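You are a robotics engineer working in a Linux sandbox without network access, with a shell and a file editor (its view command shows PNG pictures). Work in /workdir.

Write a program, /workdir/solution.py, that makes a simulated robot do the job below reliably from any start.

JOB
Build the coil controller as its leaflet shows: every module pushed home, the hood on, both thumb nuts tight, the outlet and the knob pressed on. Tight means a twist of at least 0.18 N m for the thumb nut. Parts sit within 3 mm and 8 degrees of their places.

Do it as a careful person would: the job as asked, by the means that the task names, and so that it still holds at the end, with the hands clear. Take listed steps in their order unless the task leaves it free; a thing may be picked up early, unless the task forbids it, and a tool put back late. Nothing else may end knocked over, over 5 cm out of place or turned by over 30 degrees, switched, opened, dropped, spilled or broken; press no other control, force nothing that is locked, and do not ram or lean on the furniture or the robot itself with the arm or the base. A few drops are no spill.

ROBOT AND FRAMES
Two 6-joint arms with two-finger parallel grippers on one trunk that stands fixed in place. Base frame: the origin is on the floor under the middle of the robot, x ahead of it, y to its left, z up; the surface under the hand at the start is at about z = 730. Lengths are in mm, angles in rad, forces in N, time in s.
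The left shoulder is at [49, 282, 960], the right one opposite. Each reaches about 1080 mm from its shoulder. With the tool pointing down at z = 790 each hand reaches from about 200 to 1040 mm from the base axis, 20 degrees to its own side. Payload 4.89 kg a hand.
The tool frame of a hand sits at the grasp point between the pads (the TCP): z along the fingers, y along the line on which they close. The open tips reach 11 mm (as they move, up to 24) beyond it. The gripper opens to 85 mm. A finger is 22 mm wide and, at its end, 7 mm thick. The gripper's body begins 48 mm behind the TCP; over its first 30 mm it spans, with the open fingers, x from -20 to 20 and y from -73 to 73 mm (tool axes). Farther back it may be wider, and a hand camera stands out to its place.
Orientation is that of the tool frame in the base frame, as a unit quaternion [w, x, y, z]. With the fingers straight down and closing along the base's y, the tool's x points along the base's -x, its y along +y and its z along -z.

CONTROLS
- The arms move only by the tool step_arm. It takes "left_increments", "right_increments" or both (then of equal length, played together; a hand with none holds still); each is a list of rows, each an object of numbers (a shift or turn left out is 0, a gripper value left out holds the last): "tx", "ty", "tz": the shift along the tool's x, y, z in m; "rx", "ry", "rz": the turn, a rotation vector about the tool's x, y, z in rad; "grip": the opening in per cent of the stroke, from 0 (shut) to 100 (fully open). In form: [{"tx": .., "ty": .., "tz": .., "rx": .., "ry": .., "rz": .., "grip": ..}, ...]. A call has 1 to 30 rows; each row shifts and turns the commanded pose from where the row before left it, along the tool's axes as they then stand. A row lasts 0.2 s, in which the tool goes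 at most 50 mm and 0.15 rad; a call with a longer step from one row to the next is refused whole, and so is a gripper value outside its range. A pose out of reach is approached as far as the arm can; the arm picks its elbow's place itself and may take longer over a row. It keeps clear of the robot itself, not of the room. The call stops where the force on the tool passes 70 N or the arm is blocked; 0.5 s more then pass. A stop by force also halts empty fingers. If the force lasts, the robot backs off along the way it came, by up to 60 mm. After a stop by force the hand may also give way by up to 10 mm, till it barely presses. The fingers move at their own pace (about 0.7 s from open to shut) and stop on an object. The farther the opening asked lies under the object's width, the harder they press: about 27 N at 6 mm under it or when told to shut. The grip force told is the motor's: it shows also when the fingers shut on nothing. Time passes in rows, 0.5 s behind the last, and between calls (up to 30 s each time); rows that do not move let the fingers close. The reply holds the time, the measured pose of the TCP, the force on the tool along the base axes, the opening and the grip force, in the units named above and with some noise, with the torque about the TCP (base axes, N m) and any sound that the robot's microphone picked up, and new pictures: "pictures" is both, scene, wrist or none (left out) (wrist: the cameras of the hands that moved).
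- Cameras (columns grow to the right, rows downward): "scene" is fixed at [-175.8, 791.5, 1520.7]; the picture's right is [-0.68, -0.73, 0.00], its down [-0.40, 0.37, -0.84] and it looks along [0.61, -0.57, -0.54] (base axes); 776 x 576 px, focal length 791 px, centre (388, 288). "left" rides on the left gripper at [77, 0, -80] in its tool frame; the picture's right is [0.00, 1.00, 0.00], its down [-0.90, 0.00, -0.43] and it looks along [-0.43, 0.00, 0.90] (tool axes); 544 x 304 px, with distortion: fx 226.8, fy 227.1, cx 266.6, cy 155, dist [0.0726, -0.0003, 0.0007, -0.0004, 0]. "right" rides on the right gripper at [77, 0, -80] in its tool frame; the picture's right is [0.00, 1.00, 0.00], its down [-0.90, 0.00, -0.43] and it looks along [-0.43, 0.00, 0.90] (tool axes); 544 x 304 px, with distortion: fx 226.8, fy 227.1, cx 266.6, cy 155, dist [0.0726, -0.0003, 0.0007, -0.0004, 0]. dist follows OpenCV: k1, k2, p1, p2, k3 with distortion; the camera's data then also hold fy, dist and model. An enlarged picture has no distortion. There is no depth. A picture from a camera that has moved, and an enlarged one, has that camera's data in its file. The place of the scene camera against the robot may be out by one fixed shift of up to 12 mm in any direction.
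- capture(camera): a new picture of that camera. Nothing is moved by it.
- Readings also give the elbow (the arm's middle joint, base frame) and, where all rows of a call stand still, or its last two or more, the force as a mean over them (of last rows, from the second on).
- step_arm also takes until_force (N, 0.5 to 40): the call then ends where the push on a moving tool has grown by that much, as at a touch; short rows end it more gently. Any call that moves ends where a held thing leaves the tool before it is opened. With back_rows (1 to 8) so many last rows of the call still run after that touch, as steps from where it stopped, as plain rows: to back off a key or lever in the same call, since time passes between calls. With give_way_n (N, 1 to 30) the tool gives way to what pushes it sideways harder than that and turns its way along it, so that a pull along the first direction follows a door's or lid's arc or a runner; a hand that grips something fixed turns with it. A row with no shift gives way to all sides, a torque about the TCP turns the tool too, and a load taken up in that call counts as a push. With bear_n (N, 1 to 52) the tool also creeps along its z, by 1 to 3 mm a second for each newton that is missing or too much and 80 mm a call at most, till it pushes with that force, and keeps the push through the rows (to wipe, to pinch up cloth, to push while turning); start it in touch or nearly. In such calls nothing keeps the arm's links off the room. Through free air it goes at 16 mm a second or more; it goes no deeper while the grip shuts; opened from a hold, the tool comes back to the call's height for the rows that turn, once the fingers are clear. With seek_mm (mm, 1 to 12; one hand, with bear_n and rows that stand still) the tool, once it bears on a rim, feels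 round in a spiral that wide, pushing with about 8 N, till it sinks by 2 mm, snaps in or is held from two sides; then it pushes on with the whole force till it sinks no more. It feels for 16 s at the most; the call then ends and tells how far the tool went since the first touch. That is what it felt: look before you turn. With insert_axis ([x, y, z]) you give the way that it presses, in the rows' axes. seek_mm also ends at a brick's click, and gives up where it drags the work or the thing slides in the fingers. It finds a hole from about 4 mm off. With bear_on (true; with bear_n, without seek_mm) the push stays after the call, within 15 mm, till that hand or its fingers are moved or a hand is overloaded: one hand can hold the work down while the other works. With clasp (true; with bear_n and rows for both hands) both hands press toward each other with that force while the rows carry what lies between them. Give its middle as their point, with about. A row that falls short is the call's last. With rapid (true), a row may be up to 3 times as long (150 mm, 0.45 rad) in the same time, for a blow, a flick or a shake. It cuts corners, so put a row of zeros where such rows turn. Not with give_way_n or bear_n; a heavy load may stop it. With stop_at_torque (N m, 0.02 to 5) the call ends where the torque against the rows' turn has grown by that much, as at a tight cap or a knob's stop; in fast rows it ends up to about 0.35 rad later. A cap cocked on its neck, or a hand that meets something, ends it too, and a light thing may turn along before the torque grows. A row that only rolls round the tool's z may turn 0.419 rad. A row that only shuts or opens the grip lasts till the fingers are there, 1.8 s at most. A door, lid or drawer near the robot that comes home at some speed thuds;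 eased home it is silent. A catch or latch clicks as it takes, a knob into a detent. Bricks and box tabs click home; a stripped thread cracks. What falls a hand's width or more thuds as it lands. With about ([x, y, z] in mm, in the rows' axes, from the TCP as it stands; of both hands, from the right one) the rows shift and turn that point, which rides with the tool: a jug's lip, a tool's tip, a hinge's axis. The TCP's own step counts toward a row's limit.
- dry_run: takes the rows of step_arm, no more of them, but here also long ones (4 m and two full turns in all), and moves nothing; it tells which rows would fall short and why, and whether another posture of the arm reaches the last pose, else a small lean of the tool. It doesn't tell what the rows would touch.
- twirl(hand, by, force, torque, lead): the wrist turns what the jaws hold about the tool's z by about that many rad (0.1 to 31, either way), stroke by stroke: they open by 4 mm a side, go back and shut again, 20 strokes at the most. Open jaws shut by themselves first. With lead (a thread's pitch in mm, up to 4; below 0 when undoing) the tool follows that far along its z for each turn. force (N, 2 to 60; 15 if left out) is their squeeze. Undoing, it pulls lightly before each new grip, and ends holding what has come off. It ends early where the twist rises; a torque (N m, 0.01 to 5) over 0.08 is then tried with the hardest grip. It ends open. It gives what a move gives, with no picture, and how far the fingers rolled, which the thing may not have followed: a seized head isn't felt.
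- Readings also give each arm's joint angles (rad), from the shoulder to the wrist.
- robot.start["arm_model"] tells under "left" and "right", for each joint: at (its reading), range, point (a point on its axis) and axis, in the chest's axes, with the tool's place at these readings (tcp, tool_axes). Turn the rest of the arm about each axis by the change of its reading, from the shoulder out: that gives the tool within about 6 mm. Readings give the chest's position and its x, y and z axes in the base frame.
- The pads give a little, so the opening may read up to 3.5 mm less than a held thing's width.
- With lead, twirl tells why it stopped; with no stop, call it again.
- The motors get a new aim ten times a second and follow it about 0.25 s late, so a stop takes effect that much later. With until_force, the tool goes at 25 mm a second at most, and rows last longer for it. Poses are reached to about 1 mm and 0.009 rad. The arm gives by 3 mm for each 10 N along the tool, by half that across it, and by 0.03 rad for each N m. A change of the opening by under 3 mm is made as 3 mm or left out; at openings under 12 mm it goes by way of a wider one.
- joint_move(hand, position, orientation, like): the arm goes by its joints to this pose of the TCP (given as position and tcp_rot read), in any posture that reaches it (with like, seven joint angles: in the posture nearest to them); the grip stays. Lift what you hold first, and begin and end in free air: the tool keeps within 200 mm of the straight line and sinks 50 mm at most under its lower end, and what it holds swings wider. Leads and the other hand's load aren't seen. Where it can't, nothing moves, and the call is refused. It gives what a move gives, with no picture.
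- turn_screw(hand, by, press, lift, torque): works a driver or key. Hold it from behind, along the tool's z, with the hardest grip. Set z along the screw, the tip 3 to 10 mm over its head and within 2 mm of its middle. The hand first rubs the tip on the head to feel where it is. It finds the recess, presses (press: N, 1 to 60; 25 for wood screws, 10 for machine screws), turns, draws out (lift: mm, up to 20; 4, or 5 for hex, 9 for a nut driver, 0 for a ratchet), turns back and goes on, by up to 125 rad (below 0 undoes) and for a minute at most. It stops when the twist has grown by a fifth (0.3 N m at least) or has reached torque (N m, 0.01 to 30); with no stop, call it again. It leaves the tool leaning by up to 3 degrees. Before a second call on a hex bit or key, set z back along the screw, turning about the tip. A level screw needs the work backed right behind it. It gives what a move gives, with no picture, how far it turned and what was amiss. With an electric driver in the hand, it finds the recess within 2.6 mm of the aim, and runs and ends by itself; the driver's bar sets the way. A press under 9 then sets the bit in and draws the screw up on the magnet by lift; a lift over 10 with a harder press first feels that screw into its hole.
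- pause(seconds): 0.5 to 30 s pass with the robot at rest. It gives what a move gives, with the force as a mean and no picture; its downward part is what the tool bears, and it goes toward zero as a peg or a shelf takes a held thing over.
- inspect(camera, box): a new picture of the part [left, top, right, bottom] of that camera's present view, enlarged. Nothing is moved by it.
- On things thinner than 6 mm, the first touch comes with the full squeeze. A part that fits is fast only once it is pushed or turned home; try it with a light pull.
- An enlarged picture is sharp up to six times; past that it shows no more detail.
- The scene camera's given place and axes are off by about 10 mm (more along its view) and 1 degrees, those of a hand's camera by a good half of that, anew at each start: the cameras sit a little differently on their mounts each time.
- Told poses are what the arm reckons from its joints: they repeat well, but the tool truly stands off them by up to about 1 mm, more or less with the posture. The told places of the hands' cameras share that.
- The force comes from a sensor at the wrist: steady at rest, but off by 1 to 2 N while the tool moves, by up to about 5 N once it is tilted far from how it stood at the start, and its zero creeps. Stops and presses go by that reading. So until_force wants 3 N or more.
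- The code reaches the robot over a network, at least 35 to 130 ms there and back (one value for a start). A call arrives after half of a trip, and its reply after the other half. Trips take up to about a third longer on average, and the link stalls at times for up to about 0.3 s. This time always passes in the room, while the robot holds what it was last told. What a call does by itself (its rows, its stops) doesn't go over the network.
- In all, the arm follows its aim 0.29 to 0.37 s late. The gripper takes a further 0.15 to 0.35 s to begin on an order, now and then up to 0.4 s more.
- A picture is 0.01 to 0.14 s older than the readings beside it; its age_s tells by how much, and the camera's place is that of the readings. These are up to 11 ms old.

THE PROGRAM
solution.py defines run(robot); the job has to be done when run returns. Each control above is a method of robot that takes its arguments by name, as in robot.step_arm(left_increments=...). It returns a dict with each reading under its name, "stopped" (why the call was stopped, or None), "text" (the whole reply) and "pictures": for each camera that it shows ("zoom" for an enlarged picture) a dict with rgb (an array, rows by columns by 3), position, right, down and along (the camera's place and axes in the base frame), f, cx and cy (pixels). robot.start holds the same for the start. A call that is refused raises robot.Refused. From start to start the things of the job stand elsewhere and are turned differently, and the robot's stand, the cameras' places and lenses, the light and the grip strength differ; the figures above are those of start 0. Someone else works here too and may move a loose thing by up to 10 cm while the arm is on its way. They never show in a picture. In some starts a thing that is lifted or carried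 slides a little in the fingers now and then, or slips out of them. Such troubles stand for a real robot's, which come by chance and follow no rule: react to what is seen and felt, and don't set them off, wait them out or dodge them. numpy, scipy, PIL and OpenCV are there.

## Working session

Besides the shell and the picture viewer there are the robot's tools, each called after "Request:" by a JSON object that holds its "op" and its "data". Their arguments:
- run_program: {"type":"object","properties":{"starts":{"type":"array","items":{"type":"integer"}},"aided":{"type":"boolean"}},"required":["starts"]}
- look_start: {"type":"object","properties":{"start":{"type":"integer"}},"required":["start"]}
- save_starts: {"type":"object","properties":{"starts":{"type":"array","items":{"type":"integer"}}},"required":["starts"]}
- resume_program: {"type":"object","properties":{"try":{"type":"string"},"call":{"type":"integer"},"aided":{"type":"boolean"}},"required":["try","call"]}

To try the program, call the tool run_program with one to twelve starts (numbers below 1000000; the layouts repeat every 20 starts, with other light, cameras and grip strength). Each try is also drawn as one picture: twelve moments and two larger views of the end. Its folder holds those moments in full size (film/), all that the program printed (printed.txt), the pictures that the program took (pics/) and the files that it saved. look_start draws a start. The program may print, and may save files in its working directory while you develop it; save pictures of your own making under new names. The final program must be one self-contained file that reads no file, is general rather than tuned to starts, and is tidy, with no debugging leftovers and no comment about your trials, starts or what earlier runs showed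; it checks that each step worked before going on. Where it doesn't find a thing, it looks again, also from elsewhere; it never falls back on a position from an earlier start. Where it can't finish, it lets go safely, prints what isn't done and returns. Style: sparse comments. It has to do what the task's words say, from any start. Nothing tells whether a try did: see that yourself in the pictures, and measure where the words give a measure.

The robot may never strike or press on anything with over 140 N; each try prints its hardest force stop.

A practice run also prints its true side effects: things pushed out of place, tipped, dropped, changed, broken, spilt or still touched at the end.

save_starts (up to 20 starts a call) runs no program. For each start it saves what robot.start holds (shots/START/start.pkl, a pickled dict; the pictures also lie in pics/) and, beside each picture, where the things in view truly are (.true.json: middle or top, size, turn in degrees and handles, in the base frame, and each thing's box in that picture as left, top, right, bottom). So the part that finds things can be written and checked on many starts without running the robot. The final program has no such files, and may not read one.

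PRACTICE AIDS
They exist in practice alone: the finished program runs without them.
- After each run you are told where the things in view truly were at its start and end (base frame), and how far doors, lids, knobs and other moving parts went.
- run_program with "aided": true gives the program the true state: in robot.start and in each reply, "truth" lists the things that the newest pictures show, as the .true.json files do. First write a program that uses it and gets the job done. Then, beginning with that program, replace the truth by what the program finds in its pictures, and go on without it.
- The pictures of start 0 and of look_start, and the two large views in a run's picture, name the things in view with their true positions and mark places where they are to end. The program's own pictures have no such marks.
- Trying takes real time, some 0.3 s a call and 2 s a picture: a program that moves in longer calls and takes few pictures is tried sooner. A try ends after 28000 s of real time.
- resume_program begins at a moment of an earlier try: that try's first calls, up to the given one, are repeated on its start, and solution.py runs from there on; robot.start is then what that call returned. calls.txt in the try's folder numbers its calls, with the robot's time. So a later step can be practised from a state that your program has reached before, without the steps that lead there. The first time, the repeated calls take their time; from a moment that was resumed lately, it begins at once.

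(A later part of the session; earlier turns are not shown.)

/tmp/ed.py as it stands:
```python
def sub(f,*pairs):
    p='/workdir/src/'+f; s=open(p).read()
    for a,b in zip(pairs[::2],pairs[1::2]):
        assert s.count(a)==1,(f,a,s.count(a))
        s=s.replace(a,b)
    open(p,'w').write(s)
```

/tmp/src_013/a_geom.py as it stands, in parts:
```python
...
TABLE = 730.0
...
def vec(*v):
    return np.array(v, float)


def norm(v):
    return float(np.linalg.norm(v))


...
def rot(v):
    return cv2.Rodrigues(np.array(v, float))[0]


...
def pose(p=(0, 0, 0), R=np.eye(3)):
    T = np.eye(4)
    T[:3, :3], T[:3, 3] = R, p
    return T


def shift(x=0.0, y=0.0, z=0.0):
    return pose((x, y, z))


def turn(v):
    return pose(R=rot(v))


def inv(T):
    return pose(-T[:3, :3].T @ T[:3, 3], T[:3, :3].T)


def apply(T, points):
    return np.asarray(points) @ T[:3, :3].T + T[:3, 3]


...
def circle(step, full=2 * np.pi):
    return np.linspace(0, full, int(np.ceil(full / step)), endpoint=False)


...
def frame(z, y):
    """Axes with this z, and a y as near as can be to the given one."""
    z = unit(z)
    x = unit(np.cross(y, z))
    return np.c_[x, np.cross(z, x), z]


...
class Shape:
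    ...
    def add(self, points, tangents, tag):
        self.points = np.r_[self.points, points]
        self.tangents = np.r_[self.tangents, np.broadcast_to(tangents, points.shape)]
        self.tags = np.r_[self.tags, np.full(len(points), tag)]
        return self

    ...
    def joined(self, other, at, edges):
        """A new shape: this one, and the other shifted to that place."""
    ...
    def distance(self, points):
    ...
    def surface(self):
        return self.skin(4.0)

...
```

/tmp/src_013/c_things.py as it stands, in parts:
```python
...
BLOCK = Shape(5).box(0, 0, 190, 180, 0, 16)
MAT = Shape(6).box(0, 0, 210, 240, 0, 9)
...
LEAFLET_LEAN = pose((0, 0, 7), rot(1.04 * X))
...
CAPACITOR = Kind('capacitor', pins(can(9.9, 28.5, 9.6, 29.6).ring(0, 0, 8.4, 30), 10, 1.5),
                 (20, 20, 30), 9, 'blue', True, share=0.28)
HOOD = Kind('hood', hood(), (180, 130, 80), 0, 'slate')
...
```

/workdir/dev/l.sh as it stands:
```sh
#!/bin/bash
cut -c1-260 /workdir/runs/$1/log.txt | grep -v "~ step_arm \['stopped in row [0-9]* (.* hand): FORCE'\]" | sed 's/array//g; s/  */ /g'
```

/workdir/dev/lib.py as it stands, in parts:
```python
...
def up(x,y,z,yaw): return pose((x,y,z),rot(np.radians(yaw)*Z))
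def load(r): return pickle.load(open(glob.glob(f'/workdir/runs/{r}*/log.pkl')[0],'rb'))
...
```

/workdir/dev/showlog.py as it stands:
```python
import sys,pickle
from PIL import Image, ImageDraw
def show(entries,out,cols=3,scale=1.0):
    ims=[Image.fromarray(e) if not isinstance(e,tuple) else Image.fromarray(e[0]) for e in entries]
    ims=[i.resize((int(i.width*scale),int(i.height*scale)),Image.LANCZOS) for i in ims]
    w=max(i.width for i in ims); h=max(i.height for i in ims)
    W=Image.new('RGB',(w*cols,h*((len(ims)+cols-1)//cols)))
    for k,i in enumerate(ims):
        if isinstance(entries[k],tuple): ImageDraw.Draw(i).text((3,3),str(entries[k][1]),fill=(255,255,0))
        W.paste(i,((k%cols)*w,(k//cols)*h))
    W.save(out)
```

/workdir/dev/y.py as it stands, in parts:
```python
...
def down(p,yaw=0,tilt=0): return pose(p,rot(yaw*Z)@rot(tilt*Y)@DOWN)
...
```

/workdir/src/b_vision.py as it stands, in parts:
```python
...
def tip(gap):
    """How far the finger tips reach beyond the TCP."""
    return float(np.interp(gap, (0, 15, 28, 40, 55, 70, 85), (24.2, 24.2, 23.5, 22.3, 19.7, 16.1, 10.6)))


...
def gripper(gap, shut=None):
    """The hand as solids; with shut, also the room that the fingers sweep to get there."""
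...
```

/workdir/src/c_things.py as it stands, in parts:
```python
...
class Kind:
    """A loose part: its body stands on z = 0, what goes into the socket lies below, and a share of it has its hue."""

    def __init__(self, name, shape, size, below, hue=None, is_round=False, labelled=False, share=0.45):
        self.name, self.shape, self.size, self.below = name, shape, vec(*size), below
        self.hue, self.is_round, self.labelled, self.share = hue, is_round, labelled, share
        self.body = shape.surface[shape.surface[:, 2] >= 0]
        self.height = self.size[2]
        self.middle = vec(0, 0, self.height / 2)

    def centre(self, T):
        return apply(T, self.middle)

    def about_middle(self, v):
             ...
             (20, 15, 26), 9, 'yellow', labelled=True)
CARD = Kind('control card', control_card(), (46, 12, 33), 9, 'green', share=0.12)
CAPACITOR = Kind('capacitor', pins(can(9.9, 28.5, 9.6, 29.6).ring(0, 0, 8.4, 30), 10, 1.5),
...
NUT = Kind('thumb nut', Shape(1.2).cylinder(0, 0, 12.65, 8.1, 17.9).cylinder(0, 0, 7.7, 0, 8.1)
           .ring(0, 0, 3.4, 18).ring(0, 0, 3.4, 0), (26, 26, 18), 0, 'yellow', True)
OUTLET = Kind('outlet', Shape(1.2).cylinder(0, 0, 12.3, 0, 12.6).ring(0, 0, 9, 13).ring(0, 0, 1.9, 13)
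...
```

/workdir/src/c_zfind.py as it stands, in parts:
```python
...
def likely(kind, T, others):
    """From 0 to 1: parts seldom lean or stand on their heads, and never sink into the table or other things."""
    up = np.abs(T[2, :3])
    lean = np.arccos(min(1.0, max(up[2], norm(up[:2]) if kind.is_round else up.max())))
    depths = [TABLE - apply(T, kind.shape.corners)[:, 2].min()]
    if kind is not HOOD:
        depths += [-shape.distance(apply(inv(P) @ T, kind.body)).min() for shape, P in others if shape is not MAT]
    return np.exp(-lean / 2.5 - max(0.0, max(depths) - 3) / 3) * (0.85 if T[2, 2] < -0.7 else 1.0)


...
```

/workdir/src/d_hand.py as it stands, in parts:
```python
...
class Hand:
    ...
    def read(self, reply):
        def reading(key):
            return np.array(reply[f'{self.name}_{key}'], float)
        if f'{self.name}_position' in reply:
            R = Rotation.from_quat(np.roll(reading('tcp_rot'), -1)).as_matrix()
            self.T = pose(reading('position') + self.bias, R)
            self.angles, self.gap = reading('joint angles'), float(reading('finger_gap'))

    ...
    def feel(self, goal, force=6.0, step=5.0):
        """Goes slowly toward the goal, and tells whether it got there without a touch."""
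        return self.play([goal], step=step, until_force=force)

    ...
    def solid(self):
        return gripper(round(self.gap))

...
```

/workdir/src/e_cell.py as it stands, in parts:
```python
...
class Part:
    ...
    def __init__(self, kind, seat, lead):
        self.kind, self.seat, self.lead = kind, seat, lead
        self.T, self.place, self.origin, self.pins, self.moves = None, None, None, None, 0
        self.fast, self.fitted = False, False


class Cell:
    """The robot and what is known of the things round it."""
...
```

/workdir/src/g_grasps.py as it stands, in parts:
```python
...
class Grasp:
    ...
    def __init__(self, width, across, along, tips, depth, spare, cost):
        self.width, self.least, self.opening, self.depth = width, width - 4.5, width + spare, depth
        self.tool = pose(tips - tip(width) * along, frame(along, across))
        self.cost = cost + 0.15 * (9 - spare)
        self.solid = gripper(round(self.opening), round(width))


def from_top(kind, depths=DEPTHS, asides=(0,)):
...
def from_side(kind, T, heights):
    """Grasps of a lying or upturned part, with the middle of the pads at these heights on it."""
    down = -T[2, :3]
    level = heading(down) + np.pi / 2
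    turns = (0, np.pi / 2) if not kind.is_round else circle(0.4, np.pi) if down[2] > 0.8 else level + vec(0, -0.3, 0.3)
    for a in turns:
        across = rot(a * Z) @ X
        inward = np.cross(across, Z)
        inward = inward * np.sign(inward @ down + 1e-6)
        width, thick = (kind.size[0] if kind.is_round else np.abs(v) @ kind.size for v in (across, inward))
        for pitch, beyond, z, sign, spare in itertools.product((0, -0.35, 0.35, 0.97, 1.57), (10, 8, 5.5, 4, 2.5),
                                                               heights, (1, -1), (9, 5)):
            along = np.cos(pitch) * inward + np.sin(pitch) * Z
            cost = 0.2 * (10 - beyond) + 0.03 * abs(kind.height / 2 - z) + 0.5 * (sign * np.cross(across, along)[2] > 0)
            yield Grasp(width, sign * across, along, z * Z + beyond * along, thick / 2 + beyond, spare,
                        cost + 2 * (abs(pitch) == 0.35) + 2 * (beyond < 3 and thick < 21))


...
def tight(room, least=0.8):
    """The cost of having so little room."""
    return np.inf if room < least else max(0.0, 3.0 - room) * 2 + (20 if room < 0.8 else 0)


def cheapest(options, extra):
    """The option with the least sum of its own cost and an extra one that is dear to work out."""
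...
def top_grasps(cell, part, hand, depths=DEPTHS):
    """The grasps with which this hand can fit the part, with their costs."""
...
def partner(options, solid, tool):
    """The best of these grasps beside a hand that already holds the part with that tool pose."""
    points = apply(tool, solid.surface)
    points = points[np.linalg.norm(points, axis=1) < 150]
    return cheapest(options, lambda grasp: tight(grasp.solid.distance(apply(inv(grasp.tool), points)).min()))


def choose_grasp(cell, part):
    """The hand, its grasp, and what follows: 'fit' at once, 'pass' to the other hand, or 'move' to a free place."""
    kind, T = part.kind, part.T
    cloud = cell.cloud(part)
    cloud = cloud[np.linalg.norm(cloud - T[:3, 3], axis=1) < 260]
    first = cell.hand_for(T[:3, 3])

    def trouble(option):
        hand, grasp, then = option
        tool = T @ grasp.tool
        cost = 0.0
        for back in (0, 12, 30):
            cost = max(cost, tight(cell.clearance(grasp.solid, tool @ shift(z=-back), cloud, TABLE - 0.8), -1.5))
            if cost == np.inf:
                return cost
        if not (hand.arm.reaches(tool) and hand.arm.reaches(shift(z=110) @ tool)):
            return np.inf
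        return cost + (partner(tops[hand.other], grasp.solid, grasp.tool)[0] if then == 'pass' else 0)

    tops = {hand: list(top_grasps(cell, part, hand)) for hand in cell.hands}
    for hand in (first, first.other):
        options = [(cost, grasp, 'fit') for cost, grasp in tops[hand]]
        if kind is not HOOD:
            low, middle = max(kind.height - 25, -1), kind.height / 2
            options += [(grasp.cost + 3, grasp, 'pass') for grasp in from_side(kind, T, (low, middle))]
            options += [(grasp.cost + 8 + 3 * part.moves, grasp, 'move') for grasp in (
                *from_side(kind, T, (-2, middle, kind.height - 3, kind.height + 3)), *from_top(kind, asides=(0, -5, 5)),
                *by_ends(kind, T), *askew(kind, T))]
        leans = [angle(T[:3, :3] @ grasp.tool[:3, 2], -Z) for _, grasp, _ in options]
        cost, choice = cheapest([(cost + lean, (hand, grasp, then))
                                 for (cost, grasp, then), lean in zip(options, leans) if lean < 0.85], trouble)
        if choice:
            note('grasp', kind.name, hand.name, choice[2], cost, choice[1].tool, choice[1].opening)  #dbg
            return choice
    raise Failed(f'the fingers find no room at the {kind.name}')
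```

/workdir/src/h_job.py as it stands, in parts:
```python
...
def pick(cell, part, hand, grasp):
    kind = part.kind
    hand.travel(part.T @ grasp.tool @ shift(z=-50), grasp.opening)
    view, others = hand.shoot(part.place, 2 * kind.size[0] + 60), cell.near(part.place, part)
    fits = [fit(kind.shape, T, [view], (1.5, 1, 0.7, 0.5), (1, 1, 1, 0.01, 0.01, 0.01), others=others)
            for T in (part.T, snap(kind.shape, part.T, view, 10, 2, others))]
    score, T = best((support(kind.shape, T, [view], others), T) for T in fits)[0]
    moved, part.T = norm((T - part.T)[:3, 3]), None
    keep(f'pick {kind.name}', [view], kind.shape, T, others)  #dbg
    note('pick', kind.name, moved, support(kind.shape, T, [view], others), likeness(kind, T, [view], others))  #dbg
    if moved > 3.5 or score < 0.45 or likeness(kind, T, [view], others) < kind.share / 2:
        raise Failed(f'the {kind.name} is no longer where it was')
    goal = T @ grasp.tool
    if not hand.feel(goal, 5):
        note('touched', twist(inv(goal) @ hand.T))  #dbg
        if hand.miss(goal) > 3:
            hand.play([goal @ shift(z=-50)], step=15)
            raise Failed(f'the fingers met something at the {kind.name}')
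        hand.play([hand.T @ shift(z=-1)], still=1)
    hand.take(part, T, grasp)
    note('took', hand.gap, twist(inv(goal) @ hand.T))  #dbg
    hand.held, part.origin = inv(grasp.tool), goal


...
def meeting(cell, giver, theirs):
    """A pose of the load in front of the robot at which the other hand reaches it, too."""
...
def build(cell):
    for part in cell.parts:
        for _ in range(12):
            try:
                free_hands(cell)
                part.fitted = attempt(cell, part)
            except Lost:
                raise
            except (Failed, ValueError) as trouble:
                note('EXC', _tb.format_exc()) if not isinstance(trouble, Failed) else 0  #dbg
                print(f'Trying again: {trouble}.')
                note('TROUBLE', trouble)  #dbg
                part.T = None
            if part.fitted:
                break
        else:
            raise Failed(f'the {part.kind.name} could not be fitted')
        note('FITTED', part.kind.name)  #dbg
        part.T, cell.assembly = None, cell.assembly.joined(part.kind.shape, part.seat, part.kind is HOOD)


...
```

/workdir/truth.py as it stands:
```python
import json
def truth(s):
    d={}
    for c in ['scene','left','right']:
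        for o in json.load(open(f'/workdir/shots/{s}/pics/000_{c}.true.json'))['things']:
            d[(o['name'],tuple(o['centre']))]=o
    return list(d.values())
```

View /tmp/a.png

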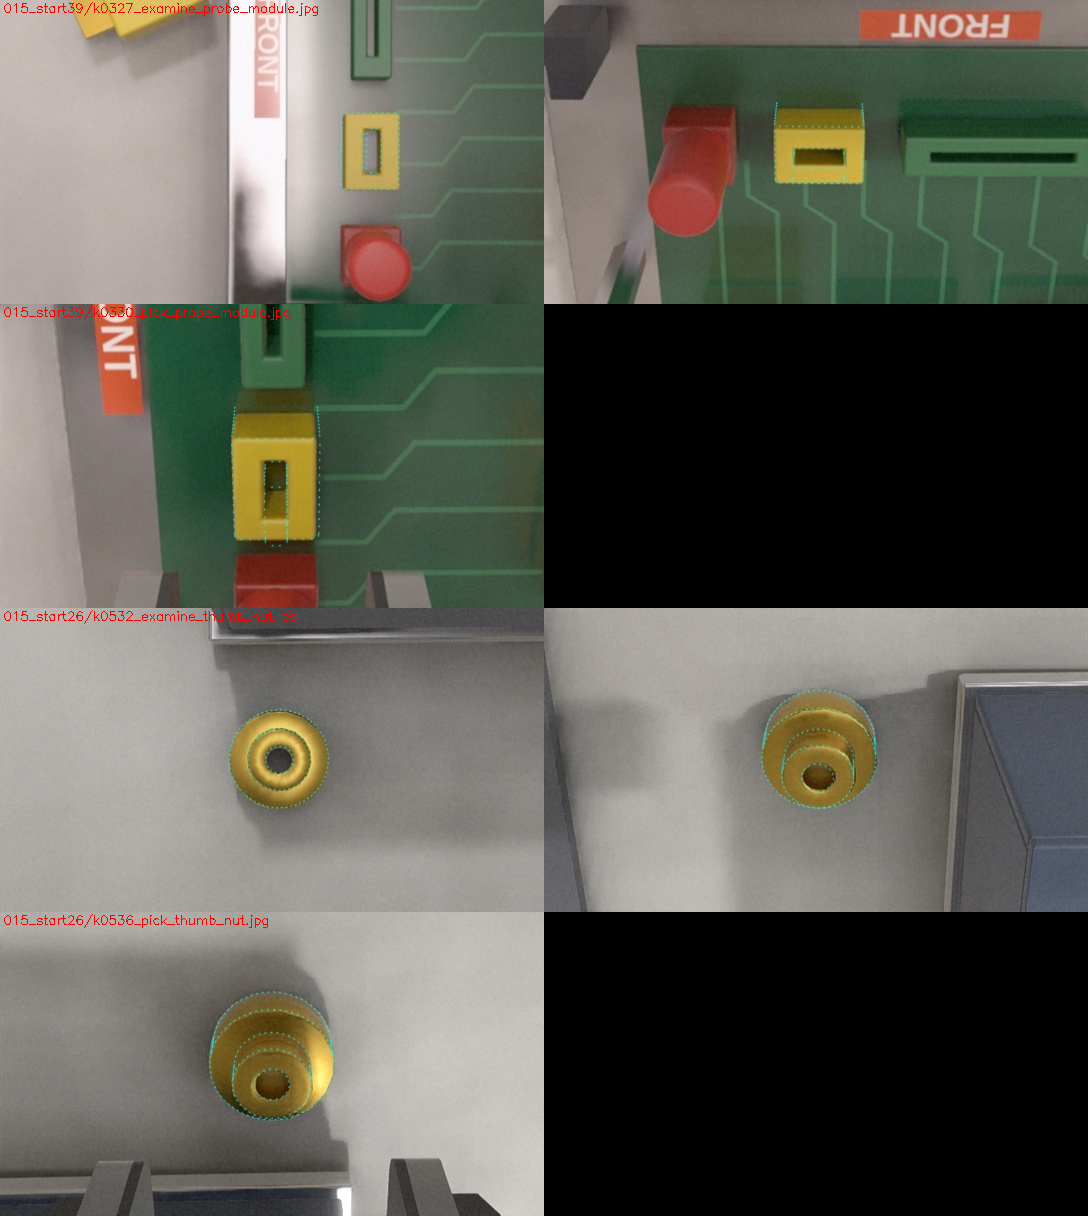

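```bash
cd /workdir && cat > /tmp/w.py <<'E'
import pickle,glob,re,numpy as np,collections
R=collections.defaultdict(list)
for d in sorted(glob.glob('/workdir/runs/01[345]_*')):
    C=pickle.load(open(d+'/log.pkl','rb'))[1]
    for l in open(d+'/log.txt'):
        m=re.match(r'\[(\d+) t(\d+)\] grasp (.*) (left|right) ',l)
        if m: k,h=m[3],m[4]
        m=re.match(r'\[(\d+) t(\d+)\] took',l)
        if m:
            n=int(m[1]); R[k].append((C[n-2][2][h+'_force'][2],C[n-1][2][h+'_force'][2],C[n][2][h+'_force'][2]))
for k,v in R.items():
    v=np.array(v); print(k,len(v),'before',v[:,0].min(),v[:,0].max(),'gripped',v[:,1].min(),v[:,1].max(),'lifted',np.sort(v[:,2])[[0,1,-1]])
E
python3 /tmp/w.py; cat > dev/off.py <<'E'
import sys; sys.path.insert(0,'/workdir/dev')
from lib import *
import lib
def offline(run,xy):
    st=load(run)[0]; cell=Cell(types.SimpleNamespace(start=st))
    cell.chassis=up(*xy,730,-90); cell.leaflet=up(xy[0]+190,xy[1],730,-90)@LEAFLET_LEAN
    cell.trays={BLOCK:up(xy[0]+10,xy[1]+245,730,-90),MAT:up(xy[0]+18,xy[1]-270,730,-90)}
    for h in cell.hands: h.arm.room=cell.room
    return cell
E
cat > /tmp/m.py <<'E'
exec(open('/workdir/dev/off.py').read())
for run,xy in (('015_start26',(658,30)),('015_start39',(608,30)),('014_start34',(608,-70)),('014_start25',(708,30))):
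  cell=offline(run,xy)
  part=cell.parts[8]
  for giver in cell.hands:
    out=[]
    for pitch in (0,.35,-.35,.97,1.57):
      for sg in (1,-1):
        for a in range(4):
            along=np.cos(pitch)*X+np.sin(pitch)*Z
            mine=pose(9*Z-14*along,frame(along,sg*Y)); theirs=pose(31.6*Z,frame(-Z,rot(a*np.pi/2*Z)@Y))
            giver.load,giver.held=part,inv(mine)
            try: T=meeting(cell,giver,theirs); out.append('+')
            except Failed: out.append('-')
        out.append(' ')
      out.append('| ')
    giver.load=None
    print(run,giver.name,''.join(out))
E
python3 /tmp/m.py
```

```text
relay 43 before -0.9 1.9 gripped -0.7 2.9 lifted [-1.7 -1.7  0.7]
heat sink 39 before -0.7 1.3 gripped -0.9 1.4 lifted [-1.8 -1.4  0.2]
power module 36 before -0.6 2.0 gripped -0.7 1.9 lifted [-1.9 -1.5  0.2]
fuse 60 before -0.6 1.6 gripped -0.4 2.6 lifted [-1.5 -1.2  0.8]
probe module 41 before -0.6 2.6 gripped -0.6 4.3 lifted [-11.   -1.4   0.9]
control card 42 before -0.8 4.4 gripped -1.0 4.3 lifted [-1.8 -1.2  3.9]
capacitor 40 before -0.6 1.6 gripped -0.6 1.7 lifted [-1.3 -1.2  0.8]
hood 33 before -0.7 1.6 gripped -1.0 4.3 lifted [-5.1 -4.7 -2.2]
thumb nut 70 before -0.8 1.9 gripped -0.9 2.4 lifted [-1.8 -1.8  0.9]
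outlet 33 before -0.4 1.5 gripped -0.5 2.3 lifted [-1.6 -1.4  0.8]
knob 34 before -0.8 2.0 gripped -0.4 1.9 lifted [-1.4 -1.3  1.5]
015_start26 left ++++ ++++ | ++++ ++++ | ++++ ++++ | ++++ ++++ | ---- ---- | 
015_start26 right ++++ ++++ | ++++ ++++ | ++++ ++++ | ++++ ++++ | ---- ---- | 
015_start39 left ++++ ++++ | ++++ ++++ | ++++ ++++ | ++++ ++++ | ---- ---- | 
015_start39 right ++++ ++++ | ++++ ++++ | ++++ ++++ | ++++ ++++ | ---- ---- | 
014_start34 left ++++ ++++ | ++++ ++++ | ++++ ++++ | ++++ ++++ | ---- ---- | 
014_start34 right ++++ ++++ | ++++ ++++ | ++++ ++++ | ++++ ++++ | ---- ---- | 
014_start25 left ++++ ++++ | ++++ ++++ | ++++ ++++ | ++++ ++++ | ---- ---- | 
014_start25 right ++++ ++++ | ++++ ++++ | ++++ ++++ | ++++ ++++ | ---- ---- | 
```

```bash
cd /workdir && for s in 35 58 41; do echo == $s; dev/l.sh 015_start$s | sed -n '/FITTED outlet/,$p' | grep -v "anchor\|bear\|~" | cut -c1-150; done; dev/l.sh 015_start41 | sed -n '/FITTED capac/,/FITTED hood/p' | grep -v "anchor\|bear\|~" | cut -c1-150; echo == 33;  dev/l.sh 015_start33 | sed -n '/FITTED control/,/FITTED capac/p' | grep -v "anchor\|bear\|~" | cut -c1-150; echo == 36;  dev/l.sh 015_start36 | sed -n '/FITTED control/,/FITTED capac/p' | grep -v "anchor\|bear\|~" | cut -c1-150
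```

```text
== 35
[541 t1374] FITTED outlet
[543 t1377] grasp knob right fit 0.74 [ 0. 0. 33.3 0. 3.14 -0. ] 39.0
[547 t1390] pick knob 1.75 0.91 1.0
[549 t1394] took 29.7 [-0.04 -0.9 -0.48 0.01 0. -0. ]
[552 t1400] TROUBLE the knob slipped out of the right hand
[558 t1409] examine knob [ 588.56 -255.59 739.53 -0.03 -0.01 -0.01] [0.93 0.8 ] 1.0 0.99
[558 t1409] grasp knob right fit 0.03 [ 0. 0. 27.3 0. 3.14 -0. ] 39.0
[561 t1417] pick knob 0.66 0.84 1.0
[563 t1422] took 30.0 [ 0.5 -0.78 0.02 0.01 0. 0. ]
[570 t1435] sight knob [-1.57 -0.42 0.23 -0.01 0.02 0. ] [0.84 0.81]
[574 t1439] sight knob [ 0.32 0.05 0.15 -0. 0.01 -0. ] [0.8 0.89]
[579 t1448] contact [ 0.1 0.28 -2.21 0. 0. 0. ]
[585 t1455] home knob [ 0.6 0. 1.2 0.01 -0.01 0. ] [0.77 0.88]
[585 t1455] FITTED knob
[589 t1464] rss 243 real 2562.1 cpu 243.68
== 58
[484 t1241] FITTED outlet
[486 t1243] grasp knob right fit 0.74 [ 0. 0. 33.3 0. 3.14 -0. ] 39.0
[490 t1256] pick knob 1.65 0.91 1.0
[492 t1261] took 29.9 [ 0.12 -0.39 -0.46 -0. -0. -0. ]
[495 t1266] TROUBLE the knob slipped out of the right hand
[501 t1275] examine knob [ 538.67 -245.75 739.37 -0.02 -0.01 -0.01] [0.87 0.86] 1.0 0.99
[501 t1275] grasp knob right fit 0.03 [ 0. 0. 27.3 0. 3.14 -0. ] 39.0
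[504 t1283] pick knob 0.89 0.8 1.0
[506 t1287] took 29.6 [-0.07 0.49 -0.6 0. -0. -0. ]
[513 t1300] sight knob [-0.74 0.31 1.05 0. 0.03 -0. ] [0.82 0.77]
[517 t1304] sight knob [ 0.14 -0.25 0.22 0.01 0. -0. ] [0.82 0.85]
[522 t1312] contact [-0.06 -0.4 -2.23 -0. -0. -0. ]
[529 t1322] home knob [ 0.08 0.03 1.36 0.01 -0.01 0. ] [0.78 0.87]
[529 t1322] FITTED knob
[533 t1331] rss 243 real 2278.8 cpu 162.9
== 41
[662 t1588] FITTED outlet
[664 t1590] grasp knob right fit 0.5 [ 0. 0. 31.3 0. 3.14 -0. ] 39.0
[668 t1602] pick knob 1.47 0.91 1.0
[670 t1607] took 29.6 [-0.11 -0.66 0.19 -0. 0.01 0. ]
[673 t1612] TROUBLE the knob slipped out of the right hand
[679 t1621] examine knob [ 556.49 -215.01 739.64 -0.02 -0.02 0. ] [0.93 0.81] 1.0 0.99
[679 t1621] grasp knob right fit 0.03 [ 0. 0. 27.3 0. 3.14 -0. ] 39.0
[682 t1628] pick knob 0.65 0.8 1.0
[684 t1633] took 29.6 [ 0.16 -0.34 0.47 -0. -0.01 0. ]
[691 t1645] sight knob [-0.83 -0.17 0. 0.02 0.03 -0. ] [0.81 0.74]
[695 t1648] sight knob [-0.06 -0.19 -0.32 0. 0.01 0. ] [0.78 0.86]
[700 t1657] contact [-0.22 0.36 -2.72 -0. -0. -0. ]
[707 t1667] home knob [ 0.62 -0.09 0.96 0. -0.01 -0. ] [0.8 0.79]
[707 t1667] FITTED knob
[711 t1675] rss 240 real 2971.69 cpu 323.21
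[519 t1045] FITTED capacitor
[521 t1048] grasp hood right fit 0.09 [ 0. 4. 86.8 3.14 -0. 0. ] 44.0
[524 t1054] pick hood 0.36 0.69 0.73
[526 t1059] took 36.0 [-0.05 -0.28 0.05 0. -0. 0. ]
[528 t1061] TROUBLE the hood slipped out of the right hand
[534 t1071] examine hood [ 721.31 -310.56 735.85 -0.05 0.08 -2.64] [0.72 0.62] 0.81 0.97
[534 t1071] grasp hood right fit 0.09 [ 0. 4. 86.8 3.14 -0. 0. ] 44.0
[536 t1075] pick hood 0.34 0.68 0.73
[538 t1080] took 36.0 [ 0.15 -0.42 0.32 -0. -0. 0. ]
[545 t1089] sight hood [ 0.48 -0.35 -1.3 0.01 0.01 -0. ] [0.37 0.73]
[549 t1093] sight hood [-0.58 -0.07 -0.32 0. -0. 0. ] [0.44 0.68]
[555 t1108] contact [-0.27 0.23 -0.31 0. 0. 0. ]
[561 t1115] home hood [ 0.21 -0.05 0.07 -0. -0. -0. ] [0.63 0.65]
[561 t1115] FITTED hood
== 33
[349 t710] FITTED control card
[351 t712] grasp capacitor left fit 0.02 [ 0. 0. 37.93 0. 3.14 -0. ] 29.0
[355 t722] pick capacitor 1.11 0.85 0.66
[357 t726] took 20.0 [-0.58 0.45 0.3 -0. -0.01 -0. ]
[364 t738] sight capacitor [ 0.19 -0.07 0.24 0. 0. 0.21] [0.74 0.64]
[364 t738] TROUBLE the capacitor cannot be fitted as it is held
[378 t769] examine capacitor [509.21 141.13 738.87 1.28 1.12 1.32] [0.86 0.74] 1.0 0.99
[378 t769] grasp capacitor left pass 4.95 [ 2.33 18.28 5. 1.3 1.15 -1.3 ] 29.0
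[382 t788] pick capacitor 0.36 0.76 0.98
[384 t794] took 20.0 [-0.43 0.09 0.36 -0. 0. -0. ]
[391 t805] sight capacitor [-0.39 1.77 -1.59 0.09 0.03 -0.02] [0.58 0.87]
[394 t812] taken over 20.0 10 [-0.38 -0.05 0.32 0.01 -0.01 -0. ] [0.9, 0.3, 3.3]
[403 t830] sight capacitor [-0.79 -0.37 0.79 -0.01 -0.01 0.05] [0.66 0.71]
[407 t834] sight capacitor [ 0.72 0.19 0.14 0.01 -0.02 0. ] [0.8 0.7]
[411 t840] contact [-0.29 -0.03 -9.22 0. -0. 0. ]
[417 t847] home capacitor [-0.47 -0. -0.02 0. -0. 0. ] [0.88 0.76]
[417 t847] FITTED capacitor
== 36
[343 t709] FITTED control card
[345 t712] grasp capacitor left pass 4.44 [-15.93 -0.03 5. -0. 1.57 0. ] 29.0
[349 t731] pick capacitor 0.21 0.73 0.95
[351 t736] took 19.4 [-0.4 -0.16 -0.82 0. -0. 0. ]
[358 t751] sight capacitor [12.28 1.45 3.58 0.09 -0.07 0.01] [0.68 0.83]
[358 t751] TROUBLE the capacitor leaves no room for the other hand
[373 t786] examine capacitor [461.08 37.45 738.47 1.12 1.25 -1.34] [0.87 0.8 ] 1.0 0.98
[373 t786] grasp capacitor right pass 4.97 [-18.29 -2.26 5. -0.1 1.57 0.1 ] 29.0
[377 t808] pick capacitor 0.25 0.78 0.98
[381 t816] TROUBLE the right hand missed the capacitor
[385 t821] not there capacitor [460.87 22.48 730. ] 0.37
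[387 t823] sightings capacitor [([496., -17., 740.]), ([622., 134., 762.])]
[392 t831] examine capacitor [486.68 -5.65 740.35 0.99 1.26 -0.32] [0.81 0.74] 1.0 0.99
[392 t831] grasp capacitor right pass 4.86 [-14.3 7.03 5. 0.36 1.54 -0.36] 29.0
[396 t856] pick capacitor 0.25 0.73 0.98
[398 t861] took 19.4 [ 0.16 0.1 0.51 -0. 0.01 0. ]
[405 t877] sight capacitor [ 0.08 0.04 -0.1 -0.01 -0.04 -0.01] [0.73 0.85]
[408 t884] taken over 20.2 10 [-0.09 -0.1 0.1 0. -0. 0. ] [-1.2, -1.4, 1.6]
[419 t909] sight capacitor [-0.69 -0.32 -0.03 -0. 0.02 0.02] [0.69 0.68]
[423 t913] sight capacitor [ 0.81 0.21 0.11 0. -0.02 0. ] [0.67 0.65]
[428 t921] contact [-0.62 -0.01 -9.31 0. -0. -0. ]
[435 t932] home capacitor [ 0.16 0.06 0.19 0. 0.01 -0. ] [0.67 0.75]
[435 t932] FITTED capacitor
```

```bash
cd /workdir && cat > /tmp/e1.py <<'E'
exec(open('/tmp/ed.py').read())
sub('c_things.py',
'''    """A loose part: its body stands on z = 0, what goes into the socket lies below, and a share of it has its hue."""

    def __init__(self, name, shape, size, below, hue=None, is_round=False, labelled=False, share=0.45):
        self.name, self.shape, self.size, self.below = name, shape, vec(*size), below
''','''    """A loose part: its body stands on z = 0, has its full thickness from its waist up and shows its hue on a share
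    of its surface; what goes into the socket lies below."""

    def __init__(self, name, shape, size, below, hue=None, is_round=False, labelled=False, share=0.45, waist=0):
        self.name, self.shape, self.size, self.below, self.waist = name, shape, vec(*size), below, waist
''',
"""'green', share=0.12)""","""'green', share=0.12, waist=14)""",
"""(26, 26, 18), 0, 'yellow', True)""","""(26, 26, 18), 0, 'yellow', True, waist=8)""")
sub('c_zfind.py',
"""    depths = [TABLE - apply(T, kind.shape.corners)[:, 2].min()]
    if kind is not HOOD:
        depths += [-shape.distance(apply(inv(P) @ T, kind.body)).min() for shape, P in others if shape is not MAT]
    return np.exp(-lean / 2.5 - max(0.0, max(depths) - 3) / 3) * (0.85 if T[2, 2] < -0.7 else 1.0)
""","""    depth, buried = TABLE - apply(T, kind.shape.corners)[:, 2].min(), 0.0
    for shape, P in others:
        if kind is not HOOD and shape is not MAT:
            depth = max(depth, -shape.distance(apply(inv(P) @ T, kind.body)).min())
            buried = max(buried, (shape.distance(apply(inv(P) @ T, (kind.body + kind.middle) / 2)) < 0).mean())
    doubt = lean / 2.5 + max(0.0, depth - 3) / 3 + 5 * max(0.0, buried - 0.3)
    return np.exp(-doubt) * (0.85 if T[2, 2] < -0.7 else 1.0)
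""")
sub('e_cell.py',
"""        self.fast, self.fitted = False, False
""","""        self.fast, self.fitted, self.tried = False, False, []
""")
sub('g_grasps.py',
"""        self.solid = gripper(round(self.opening), round(width))
""","""        self.solid = gripper(round(self.opening), round(width))
        self.manner = round(width), round(tips[2] / 4), round(3 * along[2])
""",
"""    turns = (0, np.pi / 2) if not kind.is_round else circle(0.4, np.pi) if down[2] > 0.8 else level + vec(0, -0.3, 0.3)
    for a in turns:
        across = rot(a * Z) @ X
        inward = np.cross(across, Z)
        inward = inward * np.sign(inward @ down + 1e-6)
        width, thick = (kind.size[0] if kind.is_round else np.abs(v) @ kind.size for v in (across, inward))
        for pitch, beyond, z, sign, spare in itertools.product((0, -0.35, 0.35, 0.97, 1.57), (10, 8, 5.5, 4, 2.5),
                                                               heights, (1, -1), (9, 5)):
            along = np.cos(pitch) * inward + np.sin(pitch) * Z
""","""    turns = circle(np.pi / 2) if not kind.is_round else circle(0.4) if down[2] > 0.8 else level + vec(0, -0.3, 0.3)
    for a in turns:
        across = rot(a * Z) @ X
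        inward = np.cross(across, Z)
        width, thick = (kind.size[0] if kind.is_round else np.abs(v) @ kind.size for v in (across, inward))
        for pitch, beyond, z, sign, spare in itertools.product((0, -0.35, 0.35, 0.97, 1.57), (10, 8, 5.5, 4, 2.5),
                                                               heights, (1, -1), (9, 5)):
            along = np.cos(pitch) * inward + np.sin(pitch) * Z
            covered = z + min(11 / np.cos(pitch), beyond / max(np.sin(pitch), 0.01))
            if along @ down < 0.3 or covered < 4 + kind.waist * (width < kind.size[1] + 1):
                continue
""",
"""            low, middle = max(kind.height - 25, -1), kind.height / 2
            options += [(grasp.cost + 3, grasp, 'pass') for grasp in from_side(kind, T, (low, middle))]
""","""            low, middle = max(kind.height - 25, kind.waist - 5, -1), kind.height / 2
            # Two hands cannot meet head on.
            options += [(grasp.cost + 3, grasp, 'pass') for grasp in from_side(kind, T, (low, middle))
                        if grasp.tool[2, 2] < 0.9]
""",
"""        cost, choice = cheapest([(cost + lean, (hand, grasp, then))
                                 for (cost, grasp, then), lean in zip(options, leans) if lean < 0.85], trouble)
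""","""        repeats = [part.tried.count(grasp.manner) for _, grasp, _ in options]
        cost, choice = cheapest([(cost + lean + 1.5 * n * (n - 1), (hand, grasp, then))
                                 for (cost, grasp, then), lean, n in zip(options, leans, repeats) if lean < 0.85],
                                trouble)
""")
sub('h_job.py',
"""    goal = T @ grasp.tool
    if not hand.feel(goal, 5):
""","""    goal = T @ grasp.tool
    part.tried.append(grasp.manner)
    if not hand.feel(goal, 5):
""",
"""        for _ in range(12):""","""        for _ in range(16):""")
E
python3 /tmp/e1.py && python3 dev/lint.py; cat > /tmp/m.py <<'E'
exec(open('/workdir/dev/off.py').read())
cell=offline('015_start26',(658,30))
rng=np.random.default_rng(0)
done=set()
for part in cell.parts:
    k=part.kind
    if k is not HOOD and k not in done:
      done.add(k)
      for name,v in (('up',0*X),('down',np.pi*X),('lieX',np.pi/2*X),('lieY',np.pi/2*Y)):
        if name=='up' and k.below or name=='lieY' and k.is_round: continue
        out=[]
        for xy in ((480,150),(560,-110),(780,200)):
            T=turn(rng.uniform(0,6.28)*Z)@turn(v+rng.normal(0,.01,3)); T=shift(*xy,730-apply(T,k.shape.corners)[:,2].min())@T
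            part.T=T; t0=time.time()
            try:
                h,g,then=choose_grasp(cell,part); x=''
                if then=='pass':
                    c,q=partner(list(top_grasps(cell,part,h.other)),g.solid,g.tool); h.load,h.held=part,inv(g.tool)
                    try: meeting(cell,h,q.tool); x=f' take{q.depth}'
                    except Failed: x=' NOMEET'
                    h.load=None
                out.append(f"{h.name[0]} {then} w{g.width:.0f} z{apply(g.tool,(0,0,tip(g.width)))[2]:.0f} p{g.tool[2,2]:.1f}{x} {time.time()-t0:.1f}s")
            except Failed as e: out.append('FAIL')
        print(k.name,name,' | '.join(out))
    part.T=None; cell.assembly=cell.assembly.joined(k.shape,part.seat,False)
E
python3 /tmp/m.py
```

```text
unused def run
undefined set()
Still running in the background as job /tmp/bash_jobs.1000/716c9a8a10c5 (pid 7071).
```

```bash
cat /tmp/bash_jobs.1000/716c9a8a10c5/stdout /tmp/bash_jobs.1000/716c9a8a10c5/stderr; top -bn1 | head -10; kill -- -$(cat /tmp/bash_jobs.1000/716c9a8a10c5/pid); cd /workdir; timeout 100 python3 -u /tmp/m.py
```

```text
unused def run
undefined set()
top - 09:02:37 up  6:22,  0 users,  load average: 1.04, 0.92, 1.00
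Tasks: 84 total, 2 running, 82 sleep, 0 d-sleep, 0 stopped, 0 zombie
%Cpu(s): 53.7 us,  2.4 sy,  0.0 ni, 43.9 id,  0.0 wa,  0.0 hi,  0.0 si,  0.0 st 
MiB Mem :   3984.7 total,   3633.2 free,    381.4 used,    188.3 buff/cache     
MiB Swap:      0.0 total,      0.0 free,      0.0 used.   3603.3 avail Mem 

  PID USER      PR  NI    VIRT    RES    SHR S  %CPU  %MEM     TIME+ COMMAND
 7077 agent     20   0  521988 117396  54816 R  98.8   2.9   9:43.21 python3.13
    1 root      10 -10   66020  13820   9928 S   4.9   0.3   2:23.41 process_a+
  440 root      20   0   20612  14884   5540 S   4.9   0.4   1:33.13 python3.13
relay down l pass w26 z13 p0.8 take16 1.5s | r pass w26 z13 p0.8 take16 1.3s | l pass w24 z13 p0.8 take16 1.5s
relay lieX l pass w26 z5 p0.0 take10 2.4s | r pass w26 z6 p0.3 take12 4.9s | l move w26 z33 p0.0 3.0s
relay lieY l pass w24 z5 p0.0 take10 1.9s | r pass w24 z5 p0.0 take10 7.5s | l pass w24 z15 p0.0 take16 14.6s
heat sink down l pass w34 z15 p0.8 take16 1.0s | r pass w34 z15 p0.8 take16 0.8s | l pass w34 z10 p0.8 take16 2.0s
heat sink lieX l pass w34 z16 p0.0 take16 0.3s | r pass w34 z16 p0.0 take16 1.0s | l move w41 z12 p0.0 1.0s
heat sink lieY l pass w26 z7 p0.0 take10 1.3s | r pass w26 z7 p0.0 take10 1.4s | l move w26 z-1 p-0.0 1.9s
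power module down l pass w48 z14 p0.8 take16 0.9s | r pass w48 z14 p0.8 take16 1.0s | l pass w28 z11 p0.8 take10 4.0s
power module lieX l pass w48 z16 p0.0 take16 0.4s | r pass w48 z16 p0.0 take16 0.6s | l move w40 z11 p0.0 0.7s
power module lieY l pass w28 z6 p0.0 take10 1.1s | r pass w28 z6 p0.0 take10 1.1s | l pass w28 z6 p0.0 take10 2.1s
```

```bash
cd /workdir && cat > /tmp/e1.py <<'E'
exec(open('/tmp/ed.py').read())
sub('g_grasps.py',
"""    points = apply(tool, solid.surface)
    points = points[np.linalg.norm(points, axis=1) < 150]
    return cheapest(options, lambda grasp: tight(grasp.solid.distance(apply(inv(grasp.tool), points)).min()))
""","""    points = apply(tool, solid.surface)
    points = points[np.argsort(np.linalg.norm(points - points[np.argmax(solid.surface[:, 2])] * Z, axis=1))]

    def cramped(grasp):
        for count in (150, 900, None):
            cost = tight(grasp.solid.distance(apply(inv(grasp.tool), points[:count])).min())
            if cost == np.inf:
                break
        return cost

    return cheapest(options, cramped)
""",
"""        return cost + (partner(tops[hand.other], grasp.solid, grasp.tool)[0] if then == 'pass' else 0)

    tops = {hand: list(top_grasps(cell, part, hand)) for hand in cell.hands}
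""","""        if then != 'pass':
            return cost
        key = hand, *(grasp.tool[2] if kind.is_round and kind is not CAPACITOR else grasp.tool.ravel()).round(2)
        if key not in partners:
            partners[key] = partner(tops[hand.other], gripper(round(grasp.width)), grasp.tool)[0]
        return cost + partners[key]

    tops, partners = {hand: list(top_grasps(cell, part, hand)) for hand in cell.hands}, {}
""")
E
python3 /tmp/e1.py && python3 dev/lint.py; timeout 500 python3 -u /tmp/m.py
```

```text
unused def run
undefined set()
relay down l pass w26 z13 p0.8 take16 1.3s | r pass w26 z13 p0.8 take16 1.1s | l pass w24 z13 p0.8 take16 1.3s
relay lieX l pass w26 z5 p0.0 take10 1.7s | r pass w26 z6 p0.3 take12 3.7s | l move w26 z33 p0.0 2.1s
relay lieY l pass w24 z5 p0.0 take10 0.9s | r pass w24 z5 p0.0 take10 3.7s | l move w24 z27 p0.0 5.4s
heat sink down l pass w34 z15 p0.8 take16 0.7s | r pass w34 z15 p0.8 take16 0.7s | l pass w34 z10 p0.8 take16 1.4s
heat sink lieX l pass w34 z16 p0.0 take16 0.4s | r pass w34 z16 p0.0 take16 1.0s | l move w41 z12 p0.0 1.1s
heat sink lieY l pass w26 z7 p0.0 take10 0.6s | r pass w26 z7 p0.0 take10 0.7s | l move w26 z-1 p-0.0 1.7s
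power module down l pass w48 z14 p0.8 take16 0.8s | r pass w48 z14 p0.8 take16 0.7s | l pass w28 z11 p0.8 take10 1.9s
power module lieX l pass w48 z16 p0.0 take16 0.4s | r pass w48 z16 p0.0 take16 0.6s | l move w40 z11 p0.0 0.8s
power module lieY l pass w28 z6 p0.0 take10 0.5s | r pass w28 z6 p0.0 take10 0.6s | l pass w28 z6 p0.0 take10 1.0s
fuse down l pass w15 z6 p0.8 take10 5.3s | r pass w15 z4 p0.8 take10 11.0s | l pass w15 z6 p0.8 take10 7.5s
fuse lieX l pass w15 z-1 p0.0 take10 4.4s | r pass w15 z-1 p0.0 take10 6.1s | l move w31 z7 p0.0 5.4s
probe module down l pass w20 z9 p0.8 take10 1.7s | r pass w20 z9 p0.8 take10 1.9s | l pass w15 z6 p0.8 take10 2.4s
probe module lieX l pass w20 z1 p0.0 take10 0.8s | r pass w20 z1 p0.0 take10 1.9s | l pass w20 z1 p0.0 take10 0.8s
probe module lieY l pass w15 z1 p0.0 take10 0.9s | r pass w15 z1 p0.0 take10 1.1s | l move w15 z13 p0.0 1.7s
control card down l pass w46 z17 p0.8 take16 0.8s | r pass w46 z14 p0.8 take16 1.4s | l pass w46 z17 p0.8 take16 1.0s
control card lieX l pass w46 z16 p0.0 take16 0.6s | r move w42 z12 p0.0 1.1s | l move w42 z12 p0.0 1.0s
control card lieY l pass w12 z9 p0.0 take10 0.6s | r pass w12 z9 p0.0 take10 0.6s | l pass w12 z9 p0.0 take10 0.6s
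capacitor down l pass w20 z13 p0.8 take12 7.0s | r pass w20 z13 p0.8 take12 7.9s | l pass w20 z10 p0.8 take10 11.7s
capacitor lieX l pass w20 z5 p0.0 take10 3.2s | r pass w20 z5 p0.0 take10 3.5s | l pass w20 z5 p0.0 take10 3.0s
thumb nut up l fit w26 z6 p-1.0 0.2s | r fit w26 z6 p-1.0 0.2s | l fit w26 z6 p-1.0 0.2s
thumb nut down l pass w26 z10 p0.8 take10 4.3s | r pass w26 z10 p0.8 take10 5.2s | l pass w26 z10 p0.8 take10 4.1s
thumb nut lieX l move w26 z9 p0.0 5.3s | r move w26 z21 p0.0 6.5s | l move w18 z9 p0.0 3.9s
outlet down l pass w25 z4 p0.8 take10 4.6s | r pass w25 z4 p0.8 take10 5.5s | l move w25 z8 p1.0 5.0s
outlet lieX l move w25 z6 p0.0 5.1s | r move w25 z16 p0.0 4.8s | l move w25 z16 p0.0 4.5s
knob up l fit w30 z4 p-1.0 0.3s | r fit w30 z4 p-1.0 0.4s | l fit w30 z4 p-1.0 0.3s
knob down l pass w30 z7 p0.8 take16 3.7s | r pass w30 z7 p0.8 take16 3.3s | l pass w30 z7 p0.8 take16 3.7s
knob lieX l pass w30 z-1 p0.0 take16 1.4s | r pass w30 z-1 p0.0 take16 3.1s | l pass w30 z-1 p0.0 take16 2.0s
```

```bash
cd /workdir && cat > /tmp/e1.py <<'E'
exec(open('/tmp/ed.py').read())
sub('g_grasps.py',
"""    points = apply(tool, solid.surface)
    points = points[np.argsort(np.linalg.norm(points - points[np.argmax(solid.surface[:, 2])] * Z, axis=1))]
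""","""    points = apply(tool, solid.surface[np.argsort(-solid.surface[:, 2])])
""","(150, 900, None)","(200, 1200, None)")
E
python3 /tmp/e1.py; cat > /tmp/m2.py <<'E'
exec(open('/workdir/dev/off.py').read())
cell=offline('015_start26',(658,30))
rng=np.random.default_rng(0)
lib.note=lambda *a:print('   ',a[1:4],round(a[4],1),end=' ')
for part in cell.parts:
    k=part.kind
    if part in (cell.parts[8],cell.parts[10]):
      for name,v in (('lieX',np.pi/2*X),('lean-',1.2*X),('lean+',1.9*X),('lean--',0.9*X)):
        for moves in (0,5):
            xy=(480,150); part.moves=moves
            T=turn(rng.uniform(0,6.28)*Z)@turn(v+rng.normal(0,.01,3)); T=shift(*xy,730-apply(T,k.shape.surface)[:,2].min())@T
            part.T=T; t0=time.time(); print(name,moves,end='')
            try:
                h,g,then=choose_grasp(cell,part); x=''
                if then=='pass':
                    c,q=partner(list(top_grasps(cell,part,h.other)),gripper(round(g.width)),g.tool); x=f'take{q.depth} c{c:.1f} across{q.tool[:3,1]@g.tool[:3,1]:.2f}'
                print(f"w{g.width:.0f} z{apply(g.tool,(0,0,tip(g.width)))[2]:.0f} p{g.tool[2,2]:.1f} d{g.depth} {x} {time.time()-t0:.1f}s")
            except Failed as e: print('FAIL')
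    part.T=None; cell.assembly=cell.assembly.joined(k.shape,part.seat,False)
E
timeout 500 python3 -u /tmp/m2.py
```

```text
lieX 0    ('thumb nut', 'left', 'move') 8.0 w26 z9 p0.0 d23.0  7.3s
lieX 5    ('thumb nut', 'left', 'pass') 8.8 w26 z11 p0.3 d18.5 take12 c2.6 across0.00 6.5s
lean- 0    ('thumb nut', 'left', 'pass') 8.4 w26 z3 p0.0 d15.5 take12 c2.8 across-0.01 5.5s
lean- 5    ('thumb nut', 'left', 'pass') 8.2 w26 z3 p0.0 d17.0 take12 c2.9 across-0.01 6.0s
lean+ 0    ('thumb nut', 'left', 'pass') 4.9 w26 z10 p0.8 d21.0 take10 c0.7 across-0.01 2.8s
lean+ 5    ('thumb nut', 'left', 'pass') 4.9 w26 z10 p0.8 d21.0 take10 c0.7 across-0.01 2.7s
lean-- 0    ('thumb nut', 'left', 'pass') 8.9 w26 z9 p0.0 d15.5 take12 c2.7 across0.00 4.0s
lean-- 5    ('thumb nut', 'left', 'pass') 9.8 w26 z9 p0.0 d15.5 take12 c3.0 across0.01 3.4s
lieX 0    ('outlet', 'left', 'move') 8.0 w25 z6 p0.0 d22.5  5.2s
lieX 5    ('outlet', 'left', 'pass') 10.2 w25 z8 p0.3 d18.0 take10 c3.9 across-0.00 5.4s
lean- 0    ('outlet', 'left', 'move') 8.6 w25 z16 p0.0 d22.5  5.3s
lean- 5    ('outlet', 'left', 'pass') 10.4 w25 z8 p0.3 d18.0 take10 c3.8 across0.00 3.7s
lean+ 0    ('outlet', 'left', 'pass') 6.4 w25 z4 p0.8 d18.0 take10 c1.7 across0.01 4.6s
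lean+ 5    ('outlet', 'left', 'pass') 6.4 w25 z4 p0.8 d18.0 take10 c1.6 across-0.01 4.9s
lean-- 0    ('outlet', 'left', 'move') 8.8 w25 z10 p0.0 d22.5  2.6s
lean-- 5    ('outlet', 'left', 'pass') 10.9 w25 z-1 p0.0 d15.0 take10 c5.0 across0.02 2.4s
```

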